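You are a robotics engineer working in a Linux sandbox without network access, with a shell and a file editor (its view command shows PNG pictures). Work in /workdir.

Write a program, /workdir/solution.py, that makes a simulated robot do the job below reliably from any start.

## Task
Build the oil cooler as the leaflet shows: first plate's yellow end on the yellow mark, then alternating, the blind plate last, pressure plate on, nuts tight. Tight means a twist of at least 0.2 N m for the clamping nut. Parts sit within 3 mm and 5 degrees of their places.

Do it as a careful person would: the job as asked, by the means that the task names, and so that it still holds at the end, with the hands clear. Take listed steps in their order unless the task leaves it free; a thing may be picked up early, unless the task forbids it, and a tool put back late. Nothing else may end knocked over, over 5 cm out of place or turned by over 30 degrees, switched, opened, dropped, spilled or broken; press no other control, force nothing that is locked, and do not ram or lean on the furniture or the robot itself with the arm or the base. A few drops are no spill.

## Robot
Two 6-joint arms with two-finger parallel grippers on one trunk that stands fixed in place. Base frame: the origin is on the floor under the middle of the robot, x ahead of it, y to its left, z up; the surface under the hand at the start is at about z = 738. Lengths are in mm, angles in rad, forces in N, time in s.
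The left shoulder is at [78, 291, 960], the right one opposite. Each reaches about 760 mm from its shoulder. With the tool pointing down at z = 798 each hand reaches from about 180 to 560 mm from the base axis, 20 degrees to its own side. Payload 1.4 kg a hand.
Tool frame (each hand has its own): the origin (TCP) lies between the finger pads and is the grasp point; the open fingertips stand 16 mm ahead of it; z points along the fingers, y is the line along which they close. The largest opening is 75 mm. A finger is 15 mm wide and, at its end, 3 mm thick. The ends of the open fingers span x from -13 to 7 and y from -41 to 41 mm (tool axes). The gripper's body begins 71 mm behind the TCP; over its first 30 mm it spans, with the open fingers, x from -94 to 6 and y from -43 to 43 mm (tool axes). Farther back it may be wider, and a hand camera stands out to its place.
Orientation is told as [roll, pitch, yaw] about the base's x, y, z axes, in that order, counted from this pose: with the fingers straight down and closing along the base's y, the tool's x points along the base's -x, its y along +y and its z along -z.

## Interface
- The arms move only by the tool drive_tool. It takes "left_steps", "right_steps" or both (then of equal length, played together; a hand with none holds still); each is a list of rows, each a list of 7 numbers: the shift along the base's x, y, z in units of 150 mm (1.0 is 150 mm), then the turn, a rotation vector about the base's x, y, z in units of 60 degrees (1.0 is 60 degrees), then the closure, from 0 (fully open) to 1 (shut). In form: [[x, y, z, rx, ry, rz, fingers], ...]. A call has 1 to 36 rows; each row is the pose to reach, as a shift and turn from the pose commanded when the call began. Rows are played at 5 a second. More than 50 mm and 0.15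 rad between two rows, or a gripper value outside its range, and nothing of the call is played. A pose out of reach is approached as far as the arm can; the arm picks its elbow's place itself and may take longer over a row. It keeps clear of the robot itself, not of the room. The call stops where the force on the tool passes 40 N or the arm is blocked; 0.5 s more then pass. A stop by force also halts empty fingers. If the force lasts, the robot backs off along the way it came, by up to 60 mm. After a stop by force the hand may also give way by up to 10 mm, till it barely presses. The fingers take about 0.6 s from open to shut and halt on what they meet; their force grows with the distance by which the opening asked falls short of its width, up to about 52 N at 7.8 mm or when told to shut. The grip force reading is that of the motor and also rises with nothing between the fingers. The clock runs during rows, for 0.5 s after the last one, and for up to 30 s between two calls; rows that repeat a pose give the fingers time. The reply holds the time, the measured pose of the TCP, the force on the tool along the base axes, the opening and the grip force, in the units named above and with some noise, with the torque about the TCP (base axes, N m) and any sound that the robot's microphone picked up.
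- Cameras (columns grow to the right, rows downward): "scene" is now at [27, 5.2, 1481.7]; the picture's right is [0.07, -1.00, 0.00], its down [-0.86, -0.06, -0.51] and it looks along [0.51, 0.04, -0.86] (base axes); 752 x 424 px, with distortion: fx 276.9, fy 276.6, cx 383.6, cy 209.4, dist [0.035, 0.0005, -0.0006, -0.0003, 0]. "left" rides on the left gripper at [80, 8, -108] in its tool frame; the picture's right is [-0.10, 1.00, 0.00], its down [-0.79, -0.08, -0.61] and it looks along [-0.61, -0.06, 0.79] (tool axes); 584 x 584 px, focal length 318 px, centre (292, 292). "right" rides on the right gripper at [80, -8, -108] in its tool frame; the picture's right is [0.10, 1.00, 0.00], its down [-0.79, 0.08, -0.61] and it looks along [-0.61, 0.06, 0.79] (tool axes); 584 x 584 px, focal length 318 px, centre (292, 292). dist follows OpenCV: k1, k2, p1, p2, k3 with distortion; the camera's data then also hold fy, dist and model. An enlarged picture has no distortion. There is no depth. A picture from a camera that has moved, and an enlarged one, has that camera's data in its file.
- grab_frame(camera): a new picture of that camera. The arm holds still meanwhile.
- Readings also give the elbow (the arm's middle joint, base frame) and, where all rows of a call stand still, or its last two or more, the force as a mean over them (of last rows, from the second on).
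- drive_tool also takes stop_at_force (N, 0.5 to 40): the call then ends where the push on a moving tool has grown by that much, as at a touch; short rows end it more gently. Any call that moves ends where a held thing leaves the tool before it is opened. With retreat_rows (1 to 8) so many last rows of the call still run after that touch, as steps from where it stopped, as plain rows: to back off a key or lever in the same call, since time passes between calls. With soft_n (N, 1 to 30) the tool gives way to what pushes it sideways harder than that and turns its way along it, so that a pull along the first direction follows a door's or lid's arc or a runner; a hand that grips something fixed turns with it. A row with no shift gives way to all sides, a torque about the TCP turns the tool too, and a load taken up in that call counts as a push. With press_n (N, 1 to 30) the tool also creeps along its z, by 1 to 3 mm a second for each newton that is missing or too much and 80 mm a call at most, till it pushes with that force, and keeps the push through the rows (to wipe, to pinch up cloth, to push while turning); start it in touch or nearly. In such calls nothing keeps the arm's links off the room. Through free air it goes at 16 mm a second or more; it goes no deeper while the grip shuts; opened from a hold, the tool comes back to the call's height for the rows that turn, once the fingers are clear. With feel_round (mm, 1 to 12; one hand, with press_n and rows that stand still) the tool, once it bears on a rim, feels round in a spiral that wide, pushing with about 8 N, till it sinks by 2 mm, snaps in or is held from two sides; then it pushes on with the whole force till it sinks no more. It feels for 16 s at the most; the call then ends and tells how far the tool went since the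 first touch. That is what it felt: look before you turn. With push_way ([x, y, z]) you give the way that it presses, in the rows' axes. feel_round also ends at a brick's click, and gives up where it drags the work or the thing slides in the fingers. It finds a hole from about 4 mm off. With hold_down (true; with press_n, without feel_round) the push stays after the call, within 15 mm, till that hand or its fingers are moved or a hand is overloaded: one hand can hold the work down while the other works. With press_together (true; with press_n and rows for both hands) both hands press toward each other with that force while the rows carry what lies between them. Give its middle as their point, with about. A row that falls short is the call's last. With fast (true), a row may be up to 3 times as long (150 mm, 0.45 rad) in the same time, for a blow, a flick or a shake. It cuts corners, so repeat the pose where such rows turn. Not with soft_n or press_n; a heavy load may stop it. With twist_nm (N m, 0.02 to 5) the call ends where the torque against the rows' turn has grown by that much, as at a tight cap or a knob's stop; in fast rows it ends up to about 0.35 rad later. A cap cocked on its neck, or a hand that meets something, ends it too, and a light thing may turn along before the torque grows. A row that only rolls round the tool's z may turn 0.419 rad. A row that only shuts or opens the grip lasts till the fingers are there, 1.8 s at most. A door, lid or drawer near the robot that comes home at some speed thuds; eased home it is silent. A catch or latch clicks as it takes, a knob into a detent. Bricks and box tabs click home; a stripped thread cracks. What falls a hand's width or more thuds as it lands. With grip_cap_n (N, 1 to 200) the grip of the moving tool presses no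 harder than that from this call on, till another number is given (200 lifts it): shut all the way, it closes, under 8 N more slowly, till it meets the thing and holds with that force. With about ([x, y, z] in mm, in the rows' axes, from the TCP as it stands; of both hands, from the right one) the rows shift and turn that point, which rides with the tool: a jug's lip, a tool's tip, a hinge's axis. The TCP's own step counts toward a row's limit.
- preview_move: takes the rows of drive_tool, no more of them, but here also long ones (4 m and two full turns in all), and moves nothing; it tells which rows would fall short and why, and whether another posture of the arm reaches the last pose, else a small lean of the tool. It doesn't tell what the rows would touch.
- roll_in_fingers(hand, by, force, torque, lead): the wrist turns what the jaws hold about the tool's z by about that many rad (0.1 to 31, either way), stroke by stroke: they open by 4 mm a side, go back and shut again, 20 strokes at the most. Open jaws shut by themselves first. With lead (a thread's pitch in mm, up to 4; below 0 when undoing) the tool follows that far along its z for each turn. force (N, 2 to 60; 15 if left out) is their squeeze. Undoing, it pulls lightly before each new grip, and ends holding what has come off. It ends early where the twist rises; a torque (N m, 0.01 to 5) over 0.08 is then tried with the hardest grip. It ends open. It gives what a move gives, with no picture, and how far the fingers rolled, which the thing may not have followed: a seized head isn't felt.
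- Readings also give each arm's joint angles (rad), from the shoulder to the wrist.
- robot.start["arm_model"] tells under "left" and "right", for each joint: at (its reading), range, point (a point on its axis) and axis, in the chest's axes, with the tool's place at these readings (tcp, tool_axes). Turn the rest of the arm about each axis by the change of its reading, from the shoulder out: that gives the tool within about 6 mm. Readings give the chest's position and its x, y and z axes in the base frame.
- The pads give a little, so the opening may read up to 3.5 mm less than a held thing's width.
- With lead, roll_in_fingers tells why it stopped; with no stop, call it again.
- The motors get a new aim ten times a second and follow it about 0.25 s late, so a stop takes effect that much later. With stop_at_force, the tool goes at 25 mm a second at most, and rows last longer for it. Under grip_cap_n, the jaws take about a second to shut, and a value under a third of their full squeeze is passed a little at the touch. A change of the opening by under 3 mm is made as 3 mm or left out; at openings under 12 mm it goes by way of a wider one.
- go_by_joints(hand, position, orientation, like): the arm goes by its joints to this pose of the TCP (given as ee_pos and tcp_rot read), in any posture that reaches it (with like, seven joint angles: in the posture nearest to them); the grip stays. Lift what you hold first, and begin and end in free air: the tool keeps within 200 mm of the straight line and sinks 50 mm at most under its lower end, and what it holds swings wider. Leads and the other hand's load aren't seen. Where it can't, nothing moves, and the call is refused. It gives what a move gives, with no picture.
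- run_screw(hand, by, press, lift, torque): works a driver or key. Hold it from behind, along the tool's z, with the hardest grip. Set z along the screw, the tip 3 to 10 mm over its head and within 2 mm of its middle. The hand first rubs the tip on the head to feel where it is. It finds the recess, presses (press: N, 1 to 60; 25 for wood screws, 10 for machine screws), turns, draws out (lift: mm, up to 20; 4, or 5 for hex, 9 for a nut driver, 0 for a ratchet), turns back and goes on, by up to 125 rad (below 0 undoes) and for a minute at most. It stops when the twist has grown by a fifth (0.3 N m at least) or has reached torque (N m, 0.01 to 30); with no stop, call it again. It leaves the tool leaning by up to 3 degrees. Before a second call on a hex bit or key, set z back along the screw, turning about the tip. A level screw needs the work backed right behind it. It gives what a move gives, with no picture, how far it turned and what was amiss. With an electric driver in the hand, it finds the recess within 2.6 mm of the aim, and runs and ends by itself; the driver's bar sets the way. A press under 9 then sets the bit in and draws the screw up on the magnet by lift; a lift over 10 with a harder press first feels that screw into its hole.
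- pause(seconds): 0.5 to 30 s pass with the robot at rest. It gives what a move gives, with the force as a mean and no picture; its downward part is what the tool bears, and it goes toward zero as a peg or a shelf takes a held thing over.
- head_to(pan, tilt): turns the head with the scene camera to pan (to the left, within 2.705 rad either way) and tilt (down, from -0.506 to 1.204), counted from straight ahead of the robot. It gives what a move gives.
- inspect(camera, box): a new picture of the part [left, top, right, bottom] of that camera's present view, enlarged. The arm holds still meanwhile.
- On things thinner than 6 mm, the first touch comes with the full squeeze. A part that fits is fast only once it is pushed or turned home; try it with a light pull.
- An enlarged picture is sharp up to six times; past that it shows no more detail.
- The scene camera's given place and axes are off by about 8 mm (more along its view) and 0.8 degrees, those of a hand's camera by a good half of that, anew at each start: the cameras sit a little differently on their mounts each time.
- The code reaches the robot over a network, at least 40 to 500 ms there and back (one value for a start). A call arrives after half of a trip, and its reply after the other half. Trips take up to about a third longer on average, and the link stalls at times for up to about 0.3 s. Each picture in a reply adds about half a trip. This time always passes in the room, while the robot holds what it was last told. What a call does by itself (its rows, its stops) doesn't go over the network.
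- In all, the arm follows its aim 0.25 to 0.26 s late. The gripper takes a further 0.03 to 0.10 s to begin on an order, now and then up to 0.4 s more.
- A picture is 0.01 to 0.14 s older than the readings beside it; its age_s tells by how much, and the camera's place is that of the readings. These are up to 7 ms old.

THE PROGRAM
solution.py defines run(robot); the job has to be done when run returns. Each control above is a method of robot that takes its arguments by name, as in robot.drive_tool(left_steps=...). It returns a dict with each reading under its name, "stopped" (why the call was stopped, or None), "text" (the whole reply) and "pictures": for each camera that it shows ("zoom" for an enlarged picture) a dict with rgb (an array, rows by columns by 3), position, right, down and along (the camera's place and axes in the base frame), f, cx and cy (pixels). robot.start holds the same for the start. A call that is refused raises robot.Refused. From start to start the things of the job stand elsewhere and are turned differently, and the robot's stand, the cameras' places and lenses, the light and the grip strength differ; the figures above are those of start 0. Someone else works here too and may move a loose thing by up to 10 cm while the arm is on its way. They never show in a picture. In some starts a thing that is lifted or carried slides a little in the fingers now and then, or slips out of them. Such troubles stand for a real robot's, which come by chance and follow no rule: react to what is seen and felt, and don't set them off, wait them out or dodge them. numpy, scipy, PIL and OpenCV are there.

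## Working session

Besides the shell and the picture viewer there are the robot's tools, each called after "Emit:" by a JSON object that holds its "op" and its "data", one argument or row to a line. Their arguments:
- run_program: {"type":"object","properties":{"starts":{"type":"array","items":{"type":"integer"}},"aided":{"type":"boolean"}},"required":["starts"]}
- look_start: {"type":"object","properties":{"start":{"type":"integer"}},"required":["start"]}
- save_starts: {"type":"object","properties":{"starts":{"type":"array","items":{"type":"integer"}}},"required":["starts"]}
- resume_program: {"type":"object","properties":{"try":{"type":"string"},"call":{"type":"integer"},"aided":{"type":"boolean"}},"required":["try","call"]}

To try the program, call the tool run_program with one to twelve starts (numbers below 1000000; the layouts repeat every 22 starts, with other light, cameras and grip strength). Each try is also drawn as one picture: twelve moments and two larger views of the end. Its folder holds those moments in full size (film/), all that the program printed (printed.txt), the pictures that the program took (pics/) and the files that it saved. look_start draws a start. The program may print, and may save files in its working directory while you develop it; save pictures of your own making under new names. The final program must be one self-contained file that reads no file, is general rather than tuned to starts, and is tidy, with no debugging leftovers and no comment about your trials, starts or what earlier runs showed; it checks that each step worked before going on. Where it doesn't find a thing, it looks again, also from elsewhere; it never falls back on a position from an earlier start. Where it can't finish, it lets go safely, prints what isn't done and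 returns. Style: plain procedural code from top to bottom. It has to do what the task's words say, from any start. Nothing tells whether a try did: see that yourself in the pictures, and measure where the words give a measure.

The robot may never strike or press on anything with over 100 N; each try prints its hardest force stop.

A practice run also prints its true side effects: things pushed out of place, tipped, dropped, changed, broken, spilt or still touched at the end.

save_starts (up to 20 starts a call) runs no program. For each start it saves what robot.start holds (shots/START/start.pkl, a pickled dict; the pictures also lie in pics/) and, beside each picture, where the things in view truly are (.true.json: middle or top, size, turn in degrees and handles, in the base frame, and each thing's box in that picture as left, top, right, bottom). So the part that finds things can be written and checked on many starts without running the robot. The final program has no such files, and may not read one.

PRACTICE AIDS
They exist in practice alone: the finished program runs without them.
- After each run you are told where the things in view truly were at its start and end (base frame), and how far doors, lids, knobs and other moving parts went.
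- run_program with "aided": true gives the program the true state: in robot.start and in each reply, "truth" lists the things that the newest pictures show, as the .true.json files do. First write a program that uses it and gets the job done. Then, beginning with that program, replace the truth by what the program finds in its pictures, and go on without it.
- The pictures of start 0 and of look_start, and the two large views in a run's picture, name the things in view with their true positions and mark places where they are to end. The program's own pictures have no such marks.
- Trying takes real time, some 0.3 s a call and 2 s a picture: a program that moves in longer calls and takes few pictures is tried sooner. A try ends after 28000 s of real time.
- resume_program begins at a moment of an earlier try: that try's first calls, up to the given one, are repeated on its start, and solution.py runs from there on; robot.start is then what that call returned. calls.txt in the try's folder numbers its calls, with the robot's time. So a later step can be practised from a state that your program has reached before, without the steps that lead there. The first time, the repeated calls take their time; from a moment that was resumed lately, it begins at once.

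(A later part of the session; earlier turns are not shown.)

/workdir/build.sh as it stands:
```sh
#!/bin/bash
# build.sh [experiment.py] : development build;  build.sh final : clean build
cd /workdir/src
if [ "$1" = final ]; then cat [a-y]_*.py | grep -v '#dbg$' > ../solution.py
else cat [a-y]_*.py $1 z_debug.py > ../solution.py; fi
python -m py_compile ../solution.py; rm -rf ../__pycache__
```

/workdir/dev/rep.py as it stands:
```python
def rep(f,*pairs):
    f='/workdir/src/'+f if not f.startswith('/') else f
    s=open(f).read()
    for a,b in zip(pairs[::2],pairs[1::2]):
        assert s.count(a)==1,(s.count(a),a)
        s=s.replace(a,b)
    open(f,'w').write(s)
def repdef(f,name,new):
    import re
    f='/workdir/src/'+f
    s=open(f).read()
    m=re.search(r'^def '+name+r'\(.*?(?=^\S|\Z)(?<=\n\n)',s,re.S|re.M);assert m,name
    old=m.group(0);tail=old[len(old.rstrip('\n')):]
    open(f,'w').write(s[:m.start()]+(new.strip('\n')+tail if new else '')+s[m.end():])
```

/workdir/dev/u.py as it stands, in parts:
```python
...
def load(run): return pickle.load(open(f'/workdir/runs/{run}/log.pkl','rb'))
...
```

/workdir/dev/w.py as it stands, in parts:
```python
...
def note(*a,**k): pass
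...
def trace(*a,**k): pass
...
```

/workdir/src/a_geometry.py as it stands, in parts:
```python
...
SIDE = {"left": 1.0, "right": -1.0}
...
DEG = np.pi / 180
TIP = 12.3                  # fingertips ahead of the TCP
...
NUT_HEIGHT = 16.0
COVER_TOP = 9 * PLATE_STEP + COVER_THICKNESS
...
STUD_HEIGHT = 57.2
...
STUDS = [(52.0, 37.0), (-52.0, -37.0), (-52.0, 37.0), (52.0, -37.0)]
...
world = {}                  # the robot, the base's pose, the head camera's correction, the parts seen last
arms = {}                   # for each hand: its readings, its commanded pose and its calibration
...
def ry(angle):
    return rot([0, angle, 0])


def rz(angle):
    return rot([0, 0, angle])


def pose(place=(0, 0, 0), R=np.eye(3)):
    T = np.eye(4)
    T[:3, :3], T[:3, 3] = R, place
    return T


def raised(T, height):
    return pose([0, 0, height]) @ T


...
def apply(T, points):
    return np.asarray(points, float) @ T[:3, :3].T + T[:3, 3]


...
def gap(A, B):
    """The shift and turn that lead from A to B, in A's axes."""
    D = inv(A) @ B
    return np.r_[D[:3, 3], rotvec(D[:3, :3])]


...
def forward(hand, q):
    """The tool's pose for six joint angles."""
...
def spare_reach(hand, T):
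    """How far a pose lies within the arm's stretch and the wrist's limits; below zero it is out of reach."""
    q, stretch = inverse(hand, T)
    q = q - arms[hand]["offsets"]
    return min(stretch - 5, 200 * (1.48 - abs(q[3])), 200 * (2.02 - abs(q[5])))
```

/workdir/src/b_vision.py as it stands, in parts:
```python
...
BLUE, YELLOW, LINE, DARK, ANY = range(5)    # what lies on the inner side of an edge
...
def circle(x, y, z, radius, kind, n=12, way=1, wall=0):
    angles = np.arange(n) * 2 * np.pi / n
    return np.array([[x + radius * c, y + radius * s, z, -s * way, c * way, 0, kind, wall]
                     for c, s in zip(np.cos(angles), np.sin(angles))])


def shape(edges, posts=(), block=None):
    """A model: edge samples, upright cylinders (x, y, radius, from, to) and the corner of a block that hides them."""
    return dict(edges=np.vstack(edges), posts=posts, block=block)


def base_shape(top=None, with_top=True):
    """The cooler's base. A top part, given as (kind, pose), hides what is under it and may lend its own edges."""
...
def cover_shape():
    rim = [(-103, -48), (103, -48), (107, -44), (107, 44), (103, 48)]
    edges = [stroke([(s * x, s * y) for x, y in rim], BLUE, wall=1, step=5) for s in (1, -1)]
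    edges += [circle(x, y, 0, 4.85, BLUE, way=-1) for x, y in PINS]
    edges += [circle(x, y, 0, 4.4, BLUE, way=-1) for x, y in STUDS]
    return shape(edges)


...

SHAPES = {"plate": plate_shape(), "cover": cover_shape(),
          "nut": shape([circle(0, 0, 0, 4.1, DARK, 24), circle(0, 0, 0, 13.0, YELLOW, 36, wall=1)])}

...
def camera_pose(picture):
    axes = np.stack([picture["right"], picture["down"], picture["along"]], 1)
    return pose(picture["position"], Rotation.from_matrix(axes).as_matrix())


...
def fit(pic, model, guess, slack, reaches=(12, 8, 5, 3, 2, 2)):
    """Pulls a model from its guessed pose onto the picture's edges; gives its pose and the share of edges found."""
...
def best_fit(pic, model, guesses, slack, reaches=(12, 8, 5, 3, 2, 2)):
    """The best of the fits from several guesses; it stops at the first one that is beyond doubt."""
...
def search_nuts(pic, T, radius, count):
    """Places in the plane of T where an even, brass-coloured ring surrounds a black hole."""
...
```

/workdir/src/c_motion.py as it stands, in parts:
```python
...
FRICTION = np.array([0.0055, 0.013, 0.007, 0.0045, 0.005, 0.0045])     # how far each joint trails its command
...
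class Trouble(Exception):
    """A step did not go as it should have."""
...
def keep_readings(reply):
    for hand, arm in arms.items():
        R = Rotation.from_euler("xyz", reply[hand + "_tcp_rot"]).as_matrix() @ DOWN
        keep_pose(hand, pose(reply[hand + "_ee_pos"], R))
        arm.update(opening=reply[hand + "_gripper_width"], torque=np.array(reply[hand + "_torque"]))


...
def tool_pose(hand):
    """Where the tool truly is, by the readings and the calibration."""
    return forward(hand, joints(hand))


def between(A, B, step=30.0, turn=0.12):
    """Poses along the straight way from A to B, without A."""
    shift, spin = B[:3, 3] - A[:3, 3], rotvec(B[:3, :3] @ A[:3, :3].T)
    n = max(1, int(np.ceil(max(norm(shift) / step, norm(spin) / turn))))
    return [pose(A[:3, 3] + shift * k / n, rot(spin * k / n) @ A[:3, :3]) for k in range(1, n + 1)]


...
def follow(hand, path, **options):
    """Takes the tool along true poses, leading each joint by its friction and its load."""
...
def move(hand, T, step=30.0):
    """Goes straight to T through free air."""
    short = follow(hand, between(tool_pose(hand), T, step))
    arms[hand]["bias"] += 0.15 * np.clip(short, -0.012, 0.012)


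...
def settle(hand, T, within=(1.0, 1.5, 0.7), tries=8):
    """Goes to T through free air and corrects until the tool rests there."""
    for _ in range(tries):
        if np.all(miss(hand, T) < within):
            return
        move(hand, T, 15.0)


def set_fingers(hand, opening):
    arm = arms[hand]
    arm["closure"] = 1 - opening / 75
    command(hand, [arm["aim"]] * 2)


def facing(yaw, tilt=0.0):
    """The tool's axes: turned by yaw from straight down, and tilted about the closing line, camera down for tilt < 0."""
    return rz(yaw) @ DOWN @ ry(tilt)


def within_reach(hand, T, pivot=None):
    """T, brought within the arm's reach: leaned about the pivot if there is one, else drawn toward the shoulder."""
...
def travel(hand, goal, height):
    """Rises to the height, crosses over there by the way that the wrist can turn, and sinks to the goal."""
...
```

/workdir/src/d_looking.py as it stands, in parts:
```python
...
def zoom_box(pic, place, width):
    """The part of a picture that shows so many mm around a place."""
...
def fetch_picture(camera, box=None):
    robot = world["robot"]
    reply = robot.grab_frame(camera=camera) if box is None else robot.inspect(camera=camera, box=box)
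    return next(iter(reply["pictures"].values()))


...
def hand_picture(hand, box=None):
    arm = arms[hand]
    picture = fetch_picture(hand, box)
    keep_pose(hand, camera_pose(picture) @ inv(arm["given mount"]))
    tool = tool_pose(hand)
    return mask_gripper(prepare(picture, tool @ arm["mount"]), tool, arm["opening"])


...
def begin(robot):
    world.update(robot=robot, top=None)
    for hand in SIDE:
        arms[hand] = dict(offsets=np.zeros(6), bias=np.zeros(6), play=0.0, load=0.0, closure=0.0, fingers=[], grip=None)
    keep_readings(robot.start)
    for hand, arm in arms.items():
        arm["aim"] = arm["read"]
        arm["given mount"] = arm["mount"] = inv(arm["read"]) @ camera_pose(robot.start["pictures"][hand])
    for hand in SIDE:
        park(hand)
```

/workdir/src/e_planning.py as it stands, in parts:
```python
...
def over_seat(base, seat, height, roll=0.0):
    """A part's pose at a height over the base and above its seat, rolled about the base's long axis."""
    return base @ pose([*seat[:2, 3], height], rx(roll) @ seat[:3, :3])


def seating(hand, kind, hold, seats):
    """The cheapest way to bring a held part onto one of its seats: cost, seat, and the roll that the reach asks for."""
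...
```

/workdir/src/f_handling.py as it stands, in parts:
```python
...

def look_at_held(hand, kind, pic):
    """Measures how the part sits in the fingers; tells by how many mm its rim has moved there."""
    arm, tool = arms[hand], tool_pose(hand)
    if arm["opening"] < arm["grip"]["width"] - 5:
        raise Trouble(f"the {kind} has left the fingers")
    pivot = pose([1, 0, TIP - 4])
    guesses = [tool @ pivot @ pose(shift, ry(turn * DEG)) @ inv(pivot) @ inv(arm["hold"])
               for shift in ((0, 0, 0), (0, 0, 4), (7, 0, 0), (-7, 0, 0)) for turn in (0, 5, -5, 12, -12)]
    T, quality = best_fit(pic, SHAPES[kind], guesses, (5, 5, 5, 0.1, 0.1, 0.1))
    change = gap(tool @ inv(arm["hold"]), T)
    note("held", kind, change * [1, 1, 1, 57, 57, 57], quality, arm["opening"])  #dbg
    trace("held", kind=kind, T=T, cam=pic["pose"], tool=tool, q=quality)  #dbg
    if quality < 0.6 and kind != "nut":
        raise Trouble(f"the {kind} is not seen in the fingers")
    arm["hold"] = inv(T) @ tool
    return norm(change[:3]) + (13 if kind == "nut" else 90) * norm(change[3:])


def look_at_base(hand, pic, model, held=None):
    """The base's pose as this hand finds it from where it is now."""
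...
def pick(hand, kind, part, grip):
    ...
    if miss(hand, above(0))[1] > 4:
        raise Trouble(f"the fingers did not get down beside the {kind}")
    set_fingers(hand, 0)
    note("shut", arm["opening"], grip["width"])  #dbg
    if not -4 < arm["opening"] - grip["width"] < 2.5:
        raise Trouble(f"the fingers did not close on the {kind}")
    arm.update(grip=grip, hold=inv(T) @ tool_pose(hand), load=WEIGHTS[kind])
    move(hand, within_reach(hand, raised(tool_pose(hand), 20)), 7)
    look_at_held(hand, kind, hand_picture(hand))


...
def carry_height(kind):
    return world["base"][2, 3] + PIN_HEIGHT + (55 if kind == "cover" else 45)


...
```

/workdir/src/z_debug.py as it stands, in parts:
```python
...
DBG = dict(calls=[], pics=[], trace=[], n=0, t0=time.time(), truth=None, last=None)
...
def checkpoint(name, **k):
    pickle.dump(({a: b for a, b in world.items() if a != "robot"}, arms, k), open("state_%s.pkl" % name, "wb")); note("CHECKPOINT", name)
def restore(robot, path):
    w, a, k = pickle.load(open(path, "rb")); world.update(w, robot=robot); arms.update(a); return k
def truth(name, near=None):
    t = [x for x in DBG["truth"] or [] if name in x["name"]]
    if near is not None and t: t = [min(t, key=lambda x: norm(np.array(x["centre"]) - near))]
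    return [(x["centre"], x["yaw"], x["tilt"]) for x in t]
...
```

View /workdir/dev/a.png

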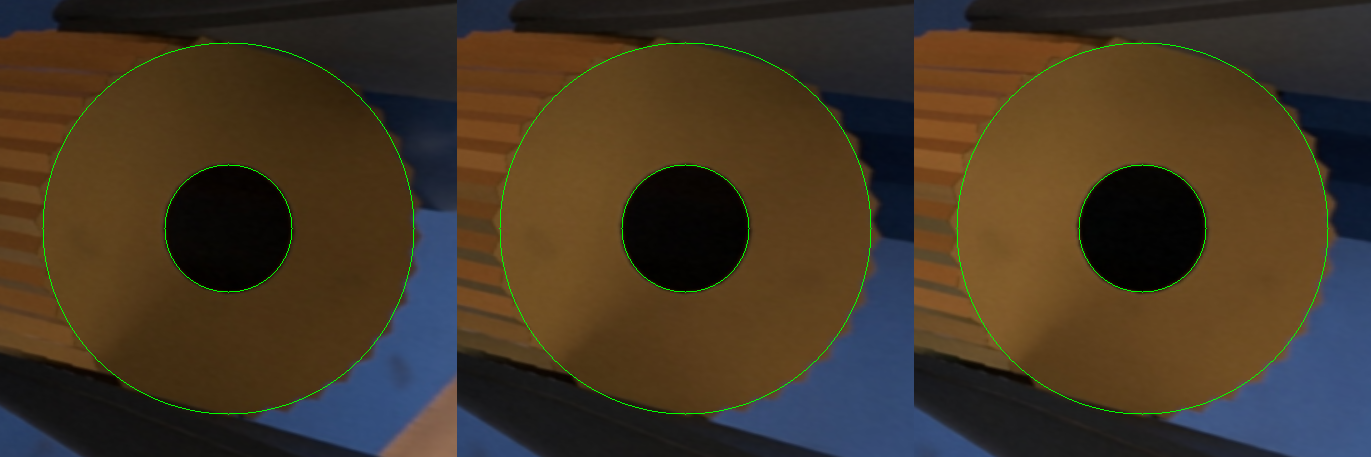

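```bash
cd /workdir/dev && cat > ed.py <<'E'
from rep import *
rep('b_vision.py','circle(0, 0, 0, 4.1, DARK, 24), circle(0, 0, 0, 13.0,','circle(0, 0, 0, 4.3, DARK, 24), circle(0, 0, 0, 12.7,',
'''"cover": cover_shape(),
''','''"cover": cover_shape(), "bore": shape([circle(0, 0, 0, 4.3, DARK, 48)]),
''')
rep('d_looking.py','''        arm["aim"] = arm["read"]
        arm["given mount"] = arm["mount"] = inv(arm["read"]) @ camera_pose(robot.start["pictures"][hand])
''','''        arm["aim"], arm["view"] = arm["read"], robot.start["pictures"][hand]
        arm["given mount"] = arm["mount"] = inv(arm["read"]) @ camera_pose(arm["view"])
''')
repdef('f_handling.py','look_at_held','''
def look_at_nut(hand, T):
    """The pose of a nut near T, from its bore in an enlarged picture, and the quality of the fit."""
    camera = dict(arms[hand]["view"], pose=tool_pose(hand) @ arms[hand]["mount"])
    pic = hand_picture(hand, zoom_box(camera, T[:3, 3], 56))
    return best_fit(pic, SHAPES["bore"], search_nuts(pic, T, (14, 14), 2) + [T], (5, 5, 5, 0.1, 0.1, 0.001))


def look_at_held(hand, kind, pic=None):
    """Measures how the part sits in the fingers; tells by how many mm its rim has moved there."""
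    arm, tool = arms[hand], tool_pose(hand)
    if arm["opening"] < arm["grip"]["width"] - 5:
        raise Trouble(f"the {kind} has left the fingers")
    if kind == "nut":
        T, quality = look_at_nut(hand, tool @ inv(arm["hold"]))
    else:
        pivot = pose([1, 0, TIP - 4])
        guesses = [tool @ pivot @ pose(shift, ry(turn * DEG)) @ inv(pivot) @ inv(arm["hold"])
                   for shift in ((0, 0, 0), (0, 0, 4), (7, 0, 0), (-7, 0, 0)) for turn in (0, 5, -5, 12, -12)]
        T, quality = best_fit(pic or hand_picture(hand), SHAPES[kind], guesses, (5, 5, 5, 0.1, 0.1, 0.1))
    hold = inv(T) @ tool_pose(hand)
    change = gap(inv(arm["hold"]), inv(hold))
    note("held", kind, change * [1, 1, 1, 57, 57, 57], quality, arm["opening"])  #dbg
    trace("held", kind=kind, T=T, cam=tool_pose(hand) @ arm["mount"], tool=tool, q=quality)  #dbg
    if quality < 0.6:
        raise Trouble(f"the {kind} is not seen in the fingers")
    arm["hold"] = hold
    return norm(change[:3]) + (13 if kind == "nut" else 90) * norm(change[3:])
''')
s=open('/workdir/src/f_handling.py').read().replace('look_at_held(hand, kind, hand_picture(hand))','look_at_held(hand, kind)');open('/workdir/src/f_handling.py','w').write(s)
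E
python ed.py; cat > ../src/g_nuts.py <<'E'

# ---------------------------------------------------------------- the nuts

def set_nut_on(hand, seats):
    """Lowers the held nut until the stud's tip has gone into it."""
    arm, on_tip = arms[hand], STUD_HEIGHT + NUT_HEIGHT
    _, seat, _ = seating(hand, "nut", arm["hold"], seats)
    base, model = world["base"], base_shape(world["top"])

    def tool_at(height):
        return over_seat(base, seat, height) @ arm["hold"]

    travel(hand, within_reach(hand, tool_at(on_tip + 12)), carry_height("nut"))
    for _ in range(8):
        look_at_held(hand, "nut")
        base = look_at_base(hand, hand_picture(hand), model, "nut")
        nut = inv(base) @ tool_pose(hand) @ inv(arm["hold"])
        note("nut at", nut[:3, 3] - [*seat[:2, 3], on_tip], truth("nut", tool_pose(hand)[:3, 3]))  #dbg
        if nut[2, 3] < on_tip - 3 and norm((nut - seat)[:2, 3]) < 4:
            return
        if nut[2, 3] < on_tip + 6:
            move(hand, raised(tool_pose(hand), on_tip + 8 - nut[2, 3]))
        settle(hand, tool_at(on_tip + 4), (0.8, 2, 0.7))
        follow(hand, [tool_at(on_tip - depth) for depth in (0, 3, 6, 9)])
    raise Trouble("the nut does not go onto its stud")


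def around_nut(stud, yaw, tilt):
    R = facing(yaw, tilt)
    return pose(apply(world["base"], [*stud, COVER_TOP + 9]) - R @ [1, 0, TIP], R)


def widest_sweep(hand, stud):
    """The tool's poses along the longest clockwise stroke with which this hand can turn the nut on a stud."""
    best = []
    for tilt in np.arange(-14, -39, -4) * DEG:
        poses = [around_nut(stud, yaw, tilt) for yaw in np.arange(176, -177, -8) * DEG]
        for reached, run in itertools.groupby(poses, lambda T: spare_reach(hand, T) > 15):
            sweep = list(run)
            if reached and len(sweep) > len(best) + 1:
                best = sweep
    return best

E
cat > e8.py <<'E'
def run(robot):
    k = restore(robot, "/workdir/runs/017_start0/state_nut.pkl"); hand, stud = k["hand"], k["stud"]; arm = arms[hand]
    for h in SIDE: arms[h]["view"] = fetch_picture(h)
    note([(h, s, len(widest_sweep(h, s))) for h in SIDE for s in STUDS])
    move(hand, raised(tool_pose(hand), 10))
    set_nut_on(hand, [pose([*stud, 60], rz(a * DEG)) for a in range(0, 360, 15)])
    set_fingers(hand, 40); arm.update(grip=None, load=0.)
    sweep = widest_sweep(hand, stud)
    i = int(np.argmin([norm(gap(T, tool_pose(hand))[3:]) for T in sweep]))
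    move(hand, sweep[i]); follow(hand, sweep[i::-1]); n = 0
    for j in range(16):
        set_fingers(hand, 21); w = arm["opening"]; g = DBG["last"][hand + "_grasp_force"]; T0 = tool_pose(hand); t0 = arm["torque"]
        try: follow(hand, sweep, twist_nm=0.35); i = len(sweep) - 1
        except Trouble as e: n += 1; i = int(np.argmin([norm(gap(T, tool_pose(hand))[3:]) for T in sweep]))
        note(j, i, w, g, "end", gap(sweep[i], tool_pose(hand)) * [1, 1, 1, 57, 57, 57], t0, arm["torque"])
        set_fingers(hand, 40)
        follow(hand, sweep[i::-1])
        N, q = look_at_nut(hand, world["base"] @ pose([*stud, 62])); note(gap(world["base"], N)[:3], q, truth("nut", N[:3, 3]), DBG["last"]["time_s"])
        if n == 2: break
    keep_readings(robot.pause(seconds=.5)); checkpoint("tight", hand=hand, stud=stud)
E
cd /workdir && ./build.sh ../dev/e8.py; tail -1 runs/017_start0/calls.txt
```

```text
420 572.7 s pause
```

Emit:
{"op": "resume_program", "data": {
  "try": "017_start0",
  "call": 420,
  "aided": true
}}

```text
start 0: the program ran to its end; ended at 858 s after 94 calls; force stops 0; side effects: none; picture: runs/018_start0/film.png
truly, at the start (base frame, mm): channel plate middle [369.0, 332.0, 753.0], turned -91.0 degrees; channel plate middle [457.0, 331.0, 753.0], turned -91.0 degrees; channel plate middle [545.0, 330.0, 753.0], turned -91.0 degrees; channel plate middle [633.0, 328.0, 753.0], turned -91.0 degrees; channel plate middle [344.0, -184.0, 753.0], turned -87.0 degrees; channel plate middle [432.0, -180.0, 753.0], turned -87.0 degrees; channel plate middle [519.0, -176.0, 753.0], turned -87.0 degrees; channel plate middle [607.0, -172.0, 753.0], turned -87.0 degrees; blind plate middle [615.0, 84.0, 753.0], turned -89.0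 degrees; pressure plate middle [360.0, 57.0, 754.0], turned -89.0 degrees; clamping nut middle [455.0, 468.0, 745.0], turned -85.0 degrees; clamping nut middle [505.0, 474.0, 745.0], turned -92.0 degrees; clamping nut middle [509.0, -356.0, 745.0], turned -89.0 degrees; clamping nut middle [584.0, -313.0, 745.0], turned -110.0 degrees; distance tube middle [452.0, -403.0, 820.0], turned -90.0 degrees; drive shaft middle [453.0, -461.0, 824.0], turned -90.0 degrees
truly, at the end (base frame, mm): channel plate middle [508.0, 78.0, 795.0], turned 90.0 degrees; channel plate middle [506.0, 76.0, 791.0], turned -90.0 degrees; channel plate middle [506.0, 77.0, 800.0], turned -90.0 degrees; channel plate middle [507.0, 76.0, 808.0], turned -90.0 degrees; channel plate middle [507.0, 77.0, 811.0], turned 90.0 degrees; channel plate middle [507.0, 77.0, 815.0], turned -90.0 degrees; pressure plate middle [506.0, 78.0, 843.0], turned -90.0 degrees; clamping nut middle [469.0, 129.0, 841.0], turned 83.0 degrees; clamping nut middle [509.0, -356.0, 745.0], turned -89.0 degrees; clamping nut middle [584.0, -313.0, 745.0], turned -110.0 degrees; plate rest middle [615.0, 84.0, 744.0], turned -89.0 degrees; plate rest middle [501.0, 330.0, 744.0], turned -91.0 degrees; retaining cap middle [356.0, -549.0, 745.0], turned -90.0 degrees; filter candle middle [426.0, -601.0, 809.0], turned -90.0 degrees; distance tube middle [453.0, -519.0, 820.0], turned -90.0 degrees; plate rest middle [475.0, -178.0, 744.0], turned -87.0 degrees
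```

```bash
cd /workdir && cat runs/018_start0/notes.txt | grep -v -E '^(right_|chest|head|left_(el|j|ee|tcp|gr))' | cut -c1-260
```

```text
[c2 p1 20s] ((left, (52.00, 37.00), 28), (left, (-52.00, -37.00), 13), (left, (-52.00, 37.00), 21), (left, (52.00, -37.00), 20), (right, (52.00, 37.00), 10), (right, (-52.00, -37.00), 12), (right, (-52.00, 37.00), 18), (right, (52.00, -37.00), 0))
[c5 p2 24s] held nut [ 2.23  0.51 -1.67  1.74 -0.34 -0.  ] 1.00 24.30
[c6 p3 25s] base [-0.85 -0.19 -0.88 -0.07  0.06  0.05] 0.79
[c6 p3 25s] nut at [-1.07 -2.96 12.24] (((472.00, 128.00, 867.00), -132.00, 2))
[c9 p4 29s] held nut [ 0.23  0.03 -0.2  -0.    0.18  0.04] 1.00 24.30
[c10 p5 30s] base [-0.97 -0.46 -0.85 -0.16  0.22 -0.09] 0.80
[c10 p5 30s] nut at [-0.86 -0.73 -6.21] (((469.00, 129.00, 849.00), -132.00, 0))
[c15 p5 42s] 0 27 24.60 20.80 end [ 0.04  0.16  0.23  0.06 -0.15 -0.17] [-0.01 -0.01  0.  ] [-0.06 -0.03  0.05]
[c18 p6 47s] [52.62 36.91 65.17] 1.00 (((469.00, 129.00, 848.00), 11.00, 0)) 603.60
[c20 p6 56s] 1 27 24.60 20.60 end [-1.27  0.21  0.65  0.16 -0.32 -0.28] [ 0.01  0.04 -0.04] [-0.07 -0.15  0.07]
[c23 p7 60s] [51.97 37.11 64.35] 1.00 (((469.00, 129.00, 847.00), 157.00, 0)) 620.70
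[c25 p7 67s] 2 27 24.80 25.40 end [-0.97  0.6   0.56 -0.04 -0.26 -0.11] [-0.01 -0.11 -0.01] [-0.07 -0.07  0.07]
[c28 p8 71s] [52.55 36.99 63.32] 1.00 (((469.00, 129.00, 846.00), -55.00, 0)) 637.20
[c30 p8 76s] 3 27 25.00 22.40 end [-0.35  0.53  0.63  0.05 -0.15 -0.23] [-0.05 -0.01 -0.03] [-0.07  0.02  0.05]
[c33 p9 80s] [51.9 37.1 62.9] 1.00 (((469.00, 129.00, 846.00), 95.00, 0)) 653.50
[c35 p9 86s] 4 27 25.00 26.00 end [-1.51  0.53  0.7  -0.02 -0.32 -0.06] [ 0.06 -0.11 -0.05] [-0.09 -0.1   0.03]
[c38 p10 90s] [52.48 36.92 62.19] 1.00 (((469.00, 129.00, 845.00), -119.00, 0)) 669.60
[c40 p10 95s] 5 27 25.00 26.00 end [-0.92  0.38  0.99  0.06 -0.04 -0.17] [ 0.   -0.03 -0.03] [-0.05  0.01  0.08]
[c43 p11 99s] [52.3  37.28 61.42] 0.98 (((469.00, 129.00, 844.00), 28.00, 0)) 686.30
[c45 p11 105s] 6 27 25.00 25.60 end [-1.12  0.8   0.4   0.   -0.27 -0.45] [-0.01  0.02 -0.02] [-0.07  0.07  0.04]
[c48 p12 109s] [52.26 37.05 60.53] 1.00 (((469.00, 129.00, 843.00), 172.00, 0)) 702.40
[c50 p12 117s] 7 27 25.00 25.50 end [-1.14  0.44  0.4  -0.06 -0.21 -0.22] [0.02 0.04 0.03] [-0.06  0.03  0.1 ]
[c53 p13 120s] [51.55 37.24 59.68] 0.94 (((469.00, 129.00, 843.00), -46.00, 0)) 718.80
[c55 p13 129s] 8 27 24.60 20.80 end [-1.68 -0.06  0.96  0.14 -0.32 -0.34] [0.   0.14 0.02] [0.07 0.12 0.11]
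[c58 p14 133s] [52.28 36.95 59.15] 0.86 (((469.00, 129.00, 842.00), 98.00, 0)) 734.80
[c60 p14 141s] 9 27 24.60 21.50 end [-0.84  0.48  0.44 -0.09 -0.16 -0.33] [ 0.   -0.06 -0.04] [-0.17 -0.14  0.05]
[c63 p15 145s] [51.92 37.14 58.15] 0.88 (((469.00, 129.00, 841.00), -113.00, 0)) 750.90
[c65 p15 155s] 10 27 24.80 22.30 end [-1.79  0.08  0.56  0.06 -0.44 -0.22] [ 0.01  0.12 -0.03] [-0.07 -0.09 -0.03]
[c68 p16 174s] [52.34 37.5  57.37] 1.00 (((469.00, 129.00, 841.00), -20.00, 1)) 767.00
[c70 p16 201s] 11 27 25.10 24.80 end [-0.85  0.05  0.14 -0.09 -0.03  0.16] [-0.04 -0.08  0.07] [-0.04 -0.1  -0.08]
[c73 p17 219s] [51.9  37.08 57.77] 1.00 (((469.00, 129.00, 841.00), 15.00, 1)) 784.50
[c75 p17 256s] 12 27 25.00 25.00 end [-1.15  0.29  0.22  0.22 -0.02  0.54] [-0.02 -0.06  0.09] [-0.08 -0.05 -0.06]
[c78 p18 277s] [51.92 37.57 57.48] 0.97 (((469.00, 129.00, 841.00), 46.00, 1)) 802.60
[c80 p18 318s] 13 27 25.00 25.90 end [ 0.26 -0.02  0.18  0.01 -0.04 -0.39] [-0.02 -0.05  0.08] [-0.04 -0.06  0.05]
[c83 p19 327s] [52.29 37.3  57.93] 0.98 (((469.00, 129.00, 841.00), 54.00, 1)) 821.10
[c85 p19 357s] 14 27 25.30 25.20 end [-0.44  0.11  0.04  0.25 -0.19  0.16] [ 0.   -0.06  0.06] [-0.04 -0.05 -0.03]
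[c88 p20 368s] [52.32 37.24 58.  ] 0.97 (((469.00, 129.00, 841.00), 60.00, 1)) 837.60
[c90 p20 404s] 15 27 25.30 25.40 end [-0.25  0.58 -0.74 -0.   -0.14  0.05] [ 0.01 -0.04 -0.03] [ 0.02 -0.09  0.02]
[c93 p21 425s] [52.05 37.38 57.87] 0.93 (((469.00, 129.00, 841.00), 81.00, 1)) 856.20
[c94 p21 428s] CHECKPOINT tight
[c94 p21 428s] END 857.80
```

```bash
cd /workdir/dev && cat > e9.py <<'E'
def run(robot):
    k = restore(robot, "/workdir/runs/018_start0/state_tight.pkl"); hand, stud = k["hand"], k["stud"]; arm = arms[hand]
    keep_readings(robot.pause(seconds=.5))
    sweep = widest_sweep(hand, stud)
    D = pickle.load(open("/workdir/runs/018_start0/dbg.pkl", "rb")); t = [t for t in D["trace"] if t["tag"] == "follow" and t["call"] == 52][0]
    arm["aim"] = forward(hand, t["q"] - arm["offsets"] + t["bias"] + FRICTION * t["way"])
    def trial(opening, twist, n, step=.145):
        set_fingers(hand, opening); g = DBG["last"][hand + "_grasp_force"]; T0 = tool_pose(hand); t0 = arm["torque"]; s = None
        try: follow(hand, [T for A, B in zip(sweep[:n], sweep[1:]) for T in between(A, B, 30, step)], twist_nm=twist)
        except Trouble as e: s = e
        i = int(np.argmin([norm(gap(T, tool_pose(hand))[3:]) for T in sweep])); a = norm(gap(T0, tool_pose(hand))[3:]) / DEG; t1 = arm["torque"]
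        set_fingers(hand, 40); follow(hand, sweep[i::-1]); fetch_picture(hand)
        note("TRIAL", opening, twist, step, g, "turned", a, t0, t1, truth("nut", T0[:3, 3]), s)
    for tw in (.05, .1, .15): trial(21, tw, 27)
    for tw in (.1, .15, .2): trial(0, tw, 8)
    for tw in (.15, .15, .15, .2, .25): trial(21, tw, 16)
    for tw in (.2, .3, .4, .5, .7): trial(0, tw, 5, .07)
E
cd /workdir && ./build.sh ../dev/e9.py
```

```text
(no output)
```

Emit:
{"op": "resume_program", "data": {
  "try": "018_start0",
  "call": 473,
  "aided": true
}}

```text
start 0: the program ran to its end; ended at 855 s after 81 calls; force stops 0; side effects: none; picture: runs/019_start0/film.png
truly, at the start (base frame, mm): channel plate middle [369.0, 332.0, 753.0], turned -91.0 degrees; channel plate middle [457.0, 331.0, 753.0], turned -91.0 degrees; channel plate middle [545.0, 330.0, 753.0], turned -91.0 degrees; channel plate middle [633.0, 328.0, 753.0], turned -91.0 degrees; channel plate middle [344.0, -184.0, 753.0], turned -87.0 degrees; channel plate middle [432.0, -180.0, 753.0], turned -87.0 degrees; channel plate middle [519.0, -176.0, 753.0], turned -87.0 degrees; channel plate middle [607.0, -172.0, 753.0], turned -87.0 degrees; blind plate middle [615.0, 84.0, 753.0], turned -89.0 degrees; pressure plate middle [360.0, 57.0, 754.0], turned -89.0 degrees; clamping nut middle [455.0, 468.0, 745.0], turned -85.0 degrees; clamping nut middle [505.0, 474.0, 745.0], turned -92.0 degrees; clamping nut middle [509.0, -356.0, 745.0], turned -89.0 degrees; clamping nut middle [584.0, -313.0, 745.0], turned -110.0 degrees; distance tube middle [452.0, -403.0, 820.0], turned -90.0 degrees; drive shaft middle [453.0, -461.0, 824.0], turned -90.0 degrees
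truly, at the end (base frame, mm): channel plate middle [508.0, 78.0, 795.0], turned 90.0 degrees; channel plate middle [506.0, 77.0, 791.0], turned -90.0 degrees; channel plate middle [506.0, 77.0, 800.0], turned -90.0 degrees; channel plate middle [506.0, 76.0, 808.0], turned -90.0 degrees; channel plate middle [507.0, 76.0, 812.0], turned 90.0 degrees; channel plate middle [507.0, 78.0, 804.0], turned 90.0 degrees; channel plate middle [507.0, 77.0, 816.0], turned -89.0 degrees; pressure plate middle [506.0, 77.0, 843.0], turned -90.0 degrees; clamping nut middle [469.0, 129.0, 841.0], turned 14.0 degrees; clamping nut middle [505.0, 474.0, 745.0], turned -92.0 degrees; clamping nut middle [509.0, -356.0, 745.0], turned -89.0 degrees; clamping nut middle [584.0, -313.0, 745.0], turned -110.0 degrees; plate rest middle [615.0, 84.0, 744.0], turned -89.0 degrees; plate rest middle [501.0, 330.0, 744.0], turned -91.0 degrees; retaining cap middle [356.0, -549.0, 745.0], turned -90.0 degrees; filter candle middle [426.0, -601.0, 809.0], turned -90.0 degrees
```

```bash
cd /workdir && cat runs/019_start0/notes.txt | grep -E 'TRIAL|Error|SOUND' | cut -c1-360; grep -m1 -A22 STOPPED runs/019_start0/notes.txt | grep -v right_
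```

```text
[c6 p0 139s] TRIAL 21 0.05 0.14 20.70 turned 143.77 [-0.03  0.17  0.  ] [0.04 0.15 0.05] (((469.00, 129.00, 842.00), 98.00, 0)) None
[c11 p1 158s] TRIAL 21 0.10 0.14 21.90 turned 144.34 [ 0.01 -0.07 -0.03] [-0.1  -0.09  0.07] (((469.00, 129.00, 841.00), -113.00, 0)) None
[c16 p2 189s] TRIAL 21 0.15 0.14 22.70 turned 168.08 [-0.04  0.12 -0.05] [-0.03 -0.05 -0.11] (((469.00, 129.00, 841.00), 21.00, 1)) the left arm was stopped: stopped in row 27 (left hand): the torque grew by the amount asked; the commanded pose is now the measured one
[c21 p3 204s] TRIAL 0 0.10 0.14 51.50 turned 5.84 [-0.05 -0.34 -0.06] [-0.09 -0.08 -0.16] (((469.00, 129.00, 841.00), 12.00, 1)) the left arm was stopped: stopped in row 4 (left hand): the torque grew by the amount asked; the commanded pose is now the measured one
[c26 p4 211s] TRIAL 0 0.15 0.14 52.20 turned 0.78 [ 0.01 -0.04  0.02] [-0.07 -0.08 -0.03] (((469.00, 129.00, 841.00), 14.00, 1)) the left arm was stopped: stopped in row 2 (left hand): the torque grew by the amount asked; the commanded pose is now the measured one
[c31 p5 217s] TRIAL 0 0.20 0.14 52.70 turned 0.64 [ 0.05 -0.17  0.08] [-0.04  0.03 -0.03] (((469.00, 129.00, 841.00), 14.00, 1)) the left arm was stopped: stopped in row 2 (left hand): the torque grew by the amount asked; the commanded pose is now the measured one
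[c36 p6 223s] TRIAL 21 0.15 0.14 21.10 turned 1.42 [-0.02  0.1   0.05] [-0.08  0.04 -0.03] (((469.00, 129.00, 841.00), 14.00, 1)) the left arm was stopped: stopped in row 3 (left hand): the torque grew by the amount asked; the commanded pose is now the measured one
[c41 p7 229s] TRIAL 21 0.15 0.14 21.00 turned 1.20 [ 0.01  0.07 -0.03] [ 0.01 -0.09 -0.02] (((469.00, 129.00, 841.00), 14.00, 1)) the left arm was stopped: stopped in row 3 (left hand): the torque grew by the amount asked; the commanded pose is now the measured one
[c46 p8 235s] TRIAL 21 0.15 0.14 20.30 turned 1.05 [-0.05  0.04 -0.06] [-0.04  0.09 -0.08] (((469.00, 129.00, 841.00), 14.00, 1)) the left arm was stopped: stopped in row 2 (left hand): the torque grew by the amount asked; the commanded pose is now the measured one
[c51 p9 240s] TRIAL 21 0.20 0.14 20.60 turned 2.65 [ 0.   -0.05  0.04] [-0.02 -0.08 -0.01] (((469.00, 129.00, 841.00), 15.00, 1)) the left arm was stopped: stopped in row 3 (left hand): the torque grew by the amount asked; the commanded pose is now the measured one
[c56 p10 249s] TRIAL 21 0.25 0.14 21.00 turned 33.26 [-0.01 -0.1  -0.03] [-0.03  0.08 -0.02] (((469.00, 129.00, 841.00), 15.00, 1)) the left arm was stopped: stopped in row 7 (left hand): the torque grew by the amount asked; the commanded pose is now the measured one
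[c61 p11 257s] TRIAL 0 0.20 0.07 51.80 turned 1.06 [-0.04 -0.25  0.05] [ 0.02 -0.14 -0.04] (((469.00, 129.00, 841.00), 14.00, 1)) the left arm was stopped: stopped in row 3 (left hand): the torque grew by the amount asked; the commanded pose is now the measured one
[c66 p12 263s] TRIAL 0 0.30 0.07 52.30 turned 0.75 [-0.01  0.   -0.03] [-0.02  0.   -0.07] (((469.00, 129.00, 841.00), 15.00, 1)) the left arm was stopped: stopped in row 2 (left hand): the torque grew by the amount asked; the commanded pose is now the measured one
[c71 p13 269s] TRIAL 0 0.40 0.07 51.50 turned 1.46 [-0.01  0.11  0.02] [ 0.03 -0.1  -0.08] (((469.00, 129.00, 841.00), 14.00, 1)) the left arm was stopped: stopped in row 3 (left hand): the torque grew by the amount asked; the commanded pose is now the measured one
[c76 p14 276s] TRIAL 0 0.50 0.07 52.60 turned 2.17 [-0.05  0.01 -0.04] [-0.01 -0.07  0.02] (((469.00, 129.00, 841.00), 14.00, 1)) the left arm was stopped: stopped in row 3 (left hand): the torque grew by the amount asked; the commanded pose is now the measured one
[c81 p15 287s] TRIAL 0 0.70 0.07 52.60 turned 36.57 [-0.04 -0.18 -0.05] [0.08 0.02 0.57] (((469.00, 129.00, 841.00), 14.00, 1)) None
[c13 p1 172s] STOPPED left time_s: 771.3
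left_ee_pos: [471.6, 127.4, 857.7]
left_tcp_rot: [-0.005, -0.215, -1.841]
left_ft_force: [3.9, -0.7, 1.0]
left_torque: [-0.03, -0.05, -0.11]
left_gripper_width: 24.8
left_grasp_force: 21.5
left_joint angles: [0.414, 0.745, 0.0, 1.267, 1.103, 1.358, -1.424]
left_elbow: [242.0, 219.9, 1153.9]
left joints allow a turn about the tool's z of: [0.524, -3.665]
chest position: [0.0, -0.0, 960.0]
chest axes: [[1.0, 0.0, 0.0001], [0.0, 1.0, 0.0], [-0.0001, 0.0, 1.0]]
head pan, tilt: [0.0, 1.0]
stopped in row 27 (left hand): the torque grew by the amount asked; the commanded pose is now the measured one
[c16 p2 189s] TRIAL 21 0.15 0.14 22.70 turned 168.08 [-0.04  0.12 -0.05] [-0.03 -0.05 -0.11] (((469.00, 129.00, 841.00), 21.00, 1)) the left arm was stopped: stopped in row 27 (left hand): the torque grew by the amount asked; the commanded pose is now the measured one
```

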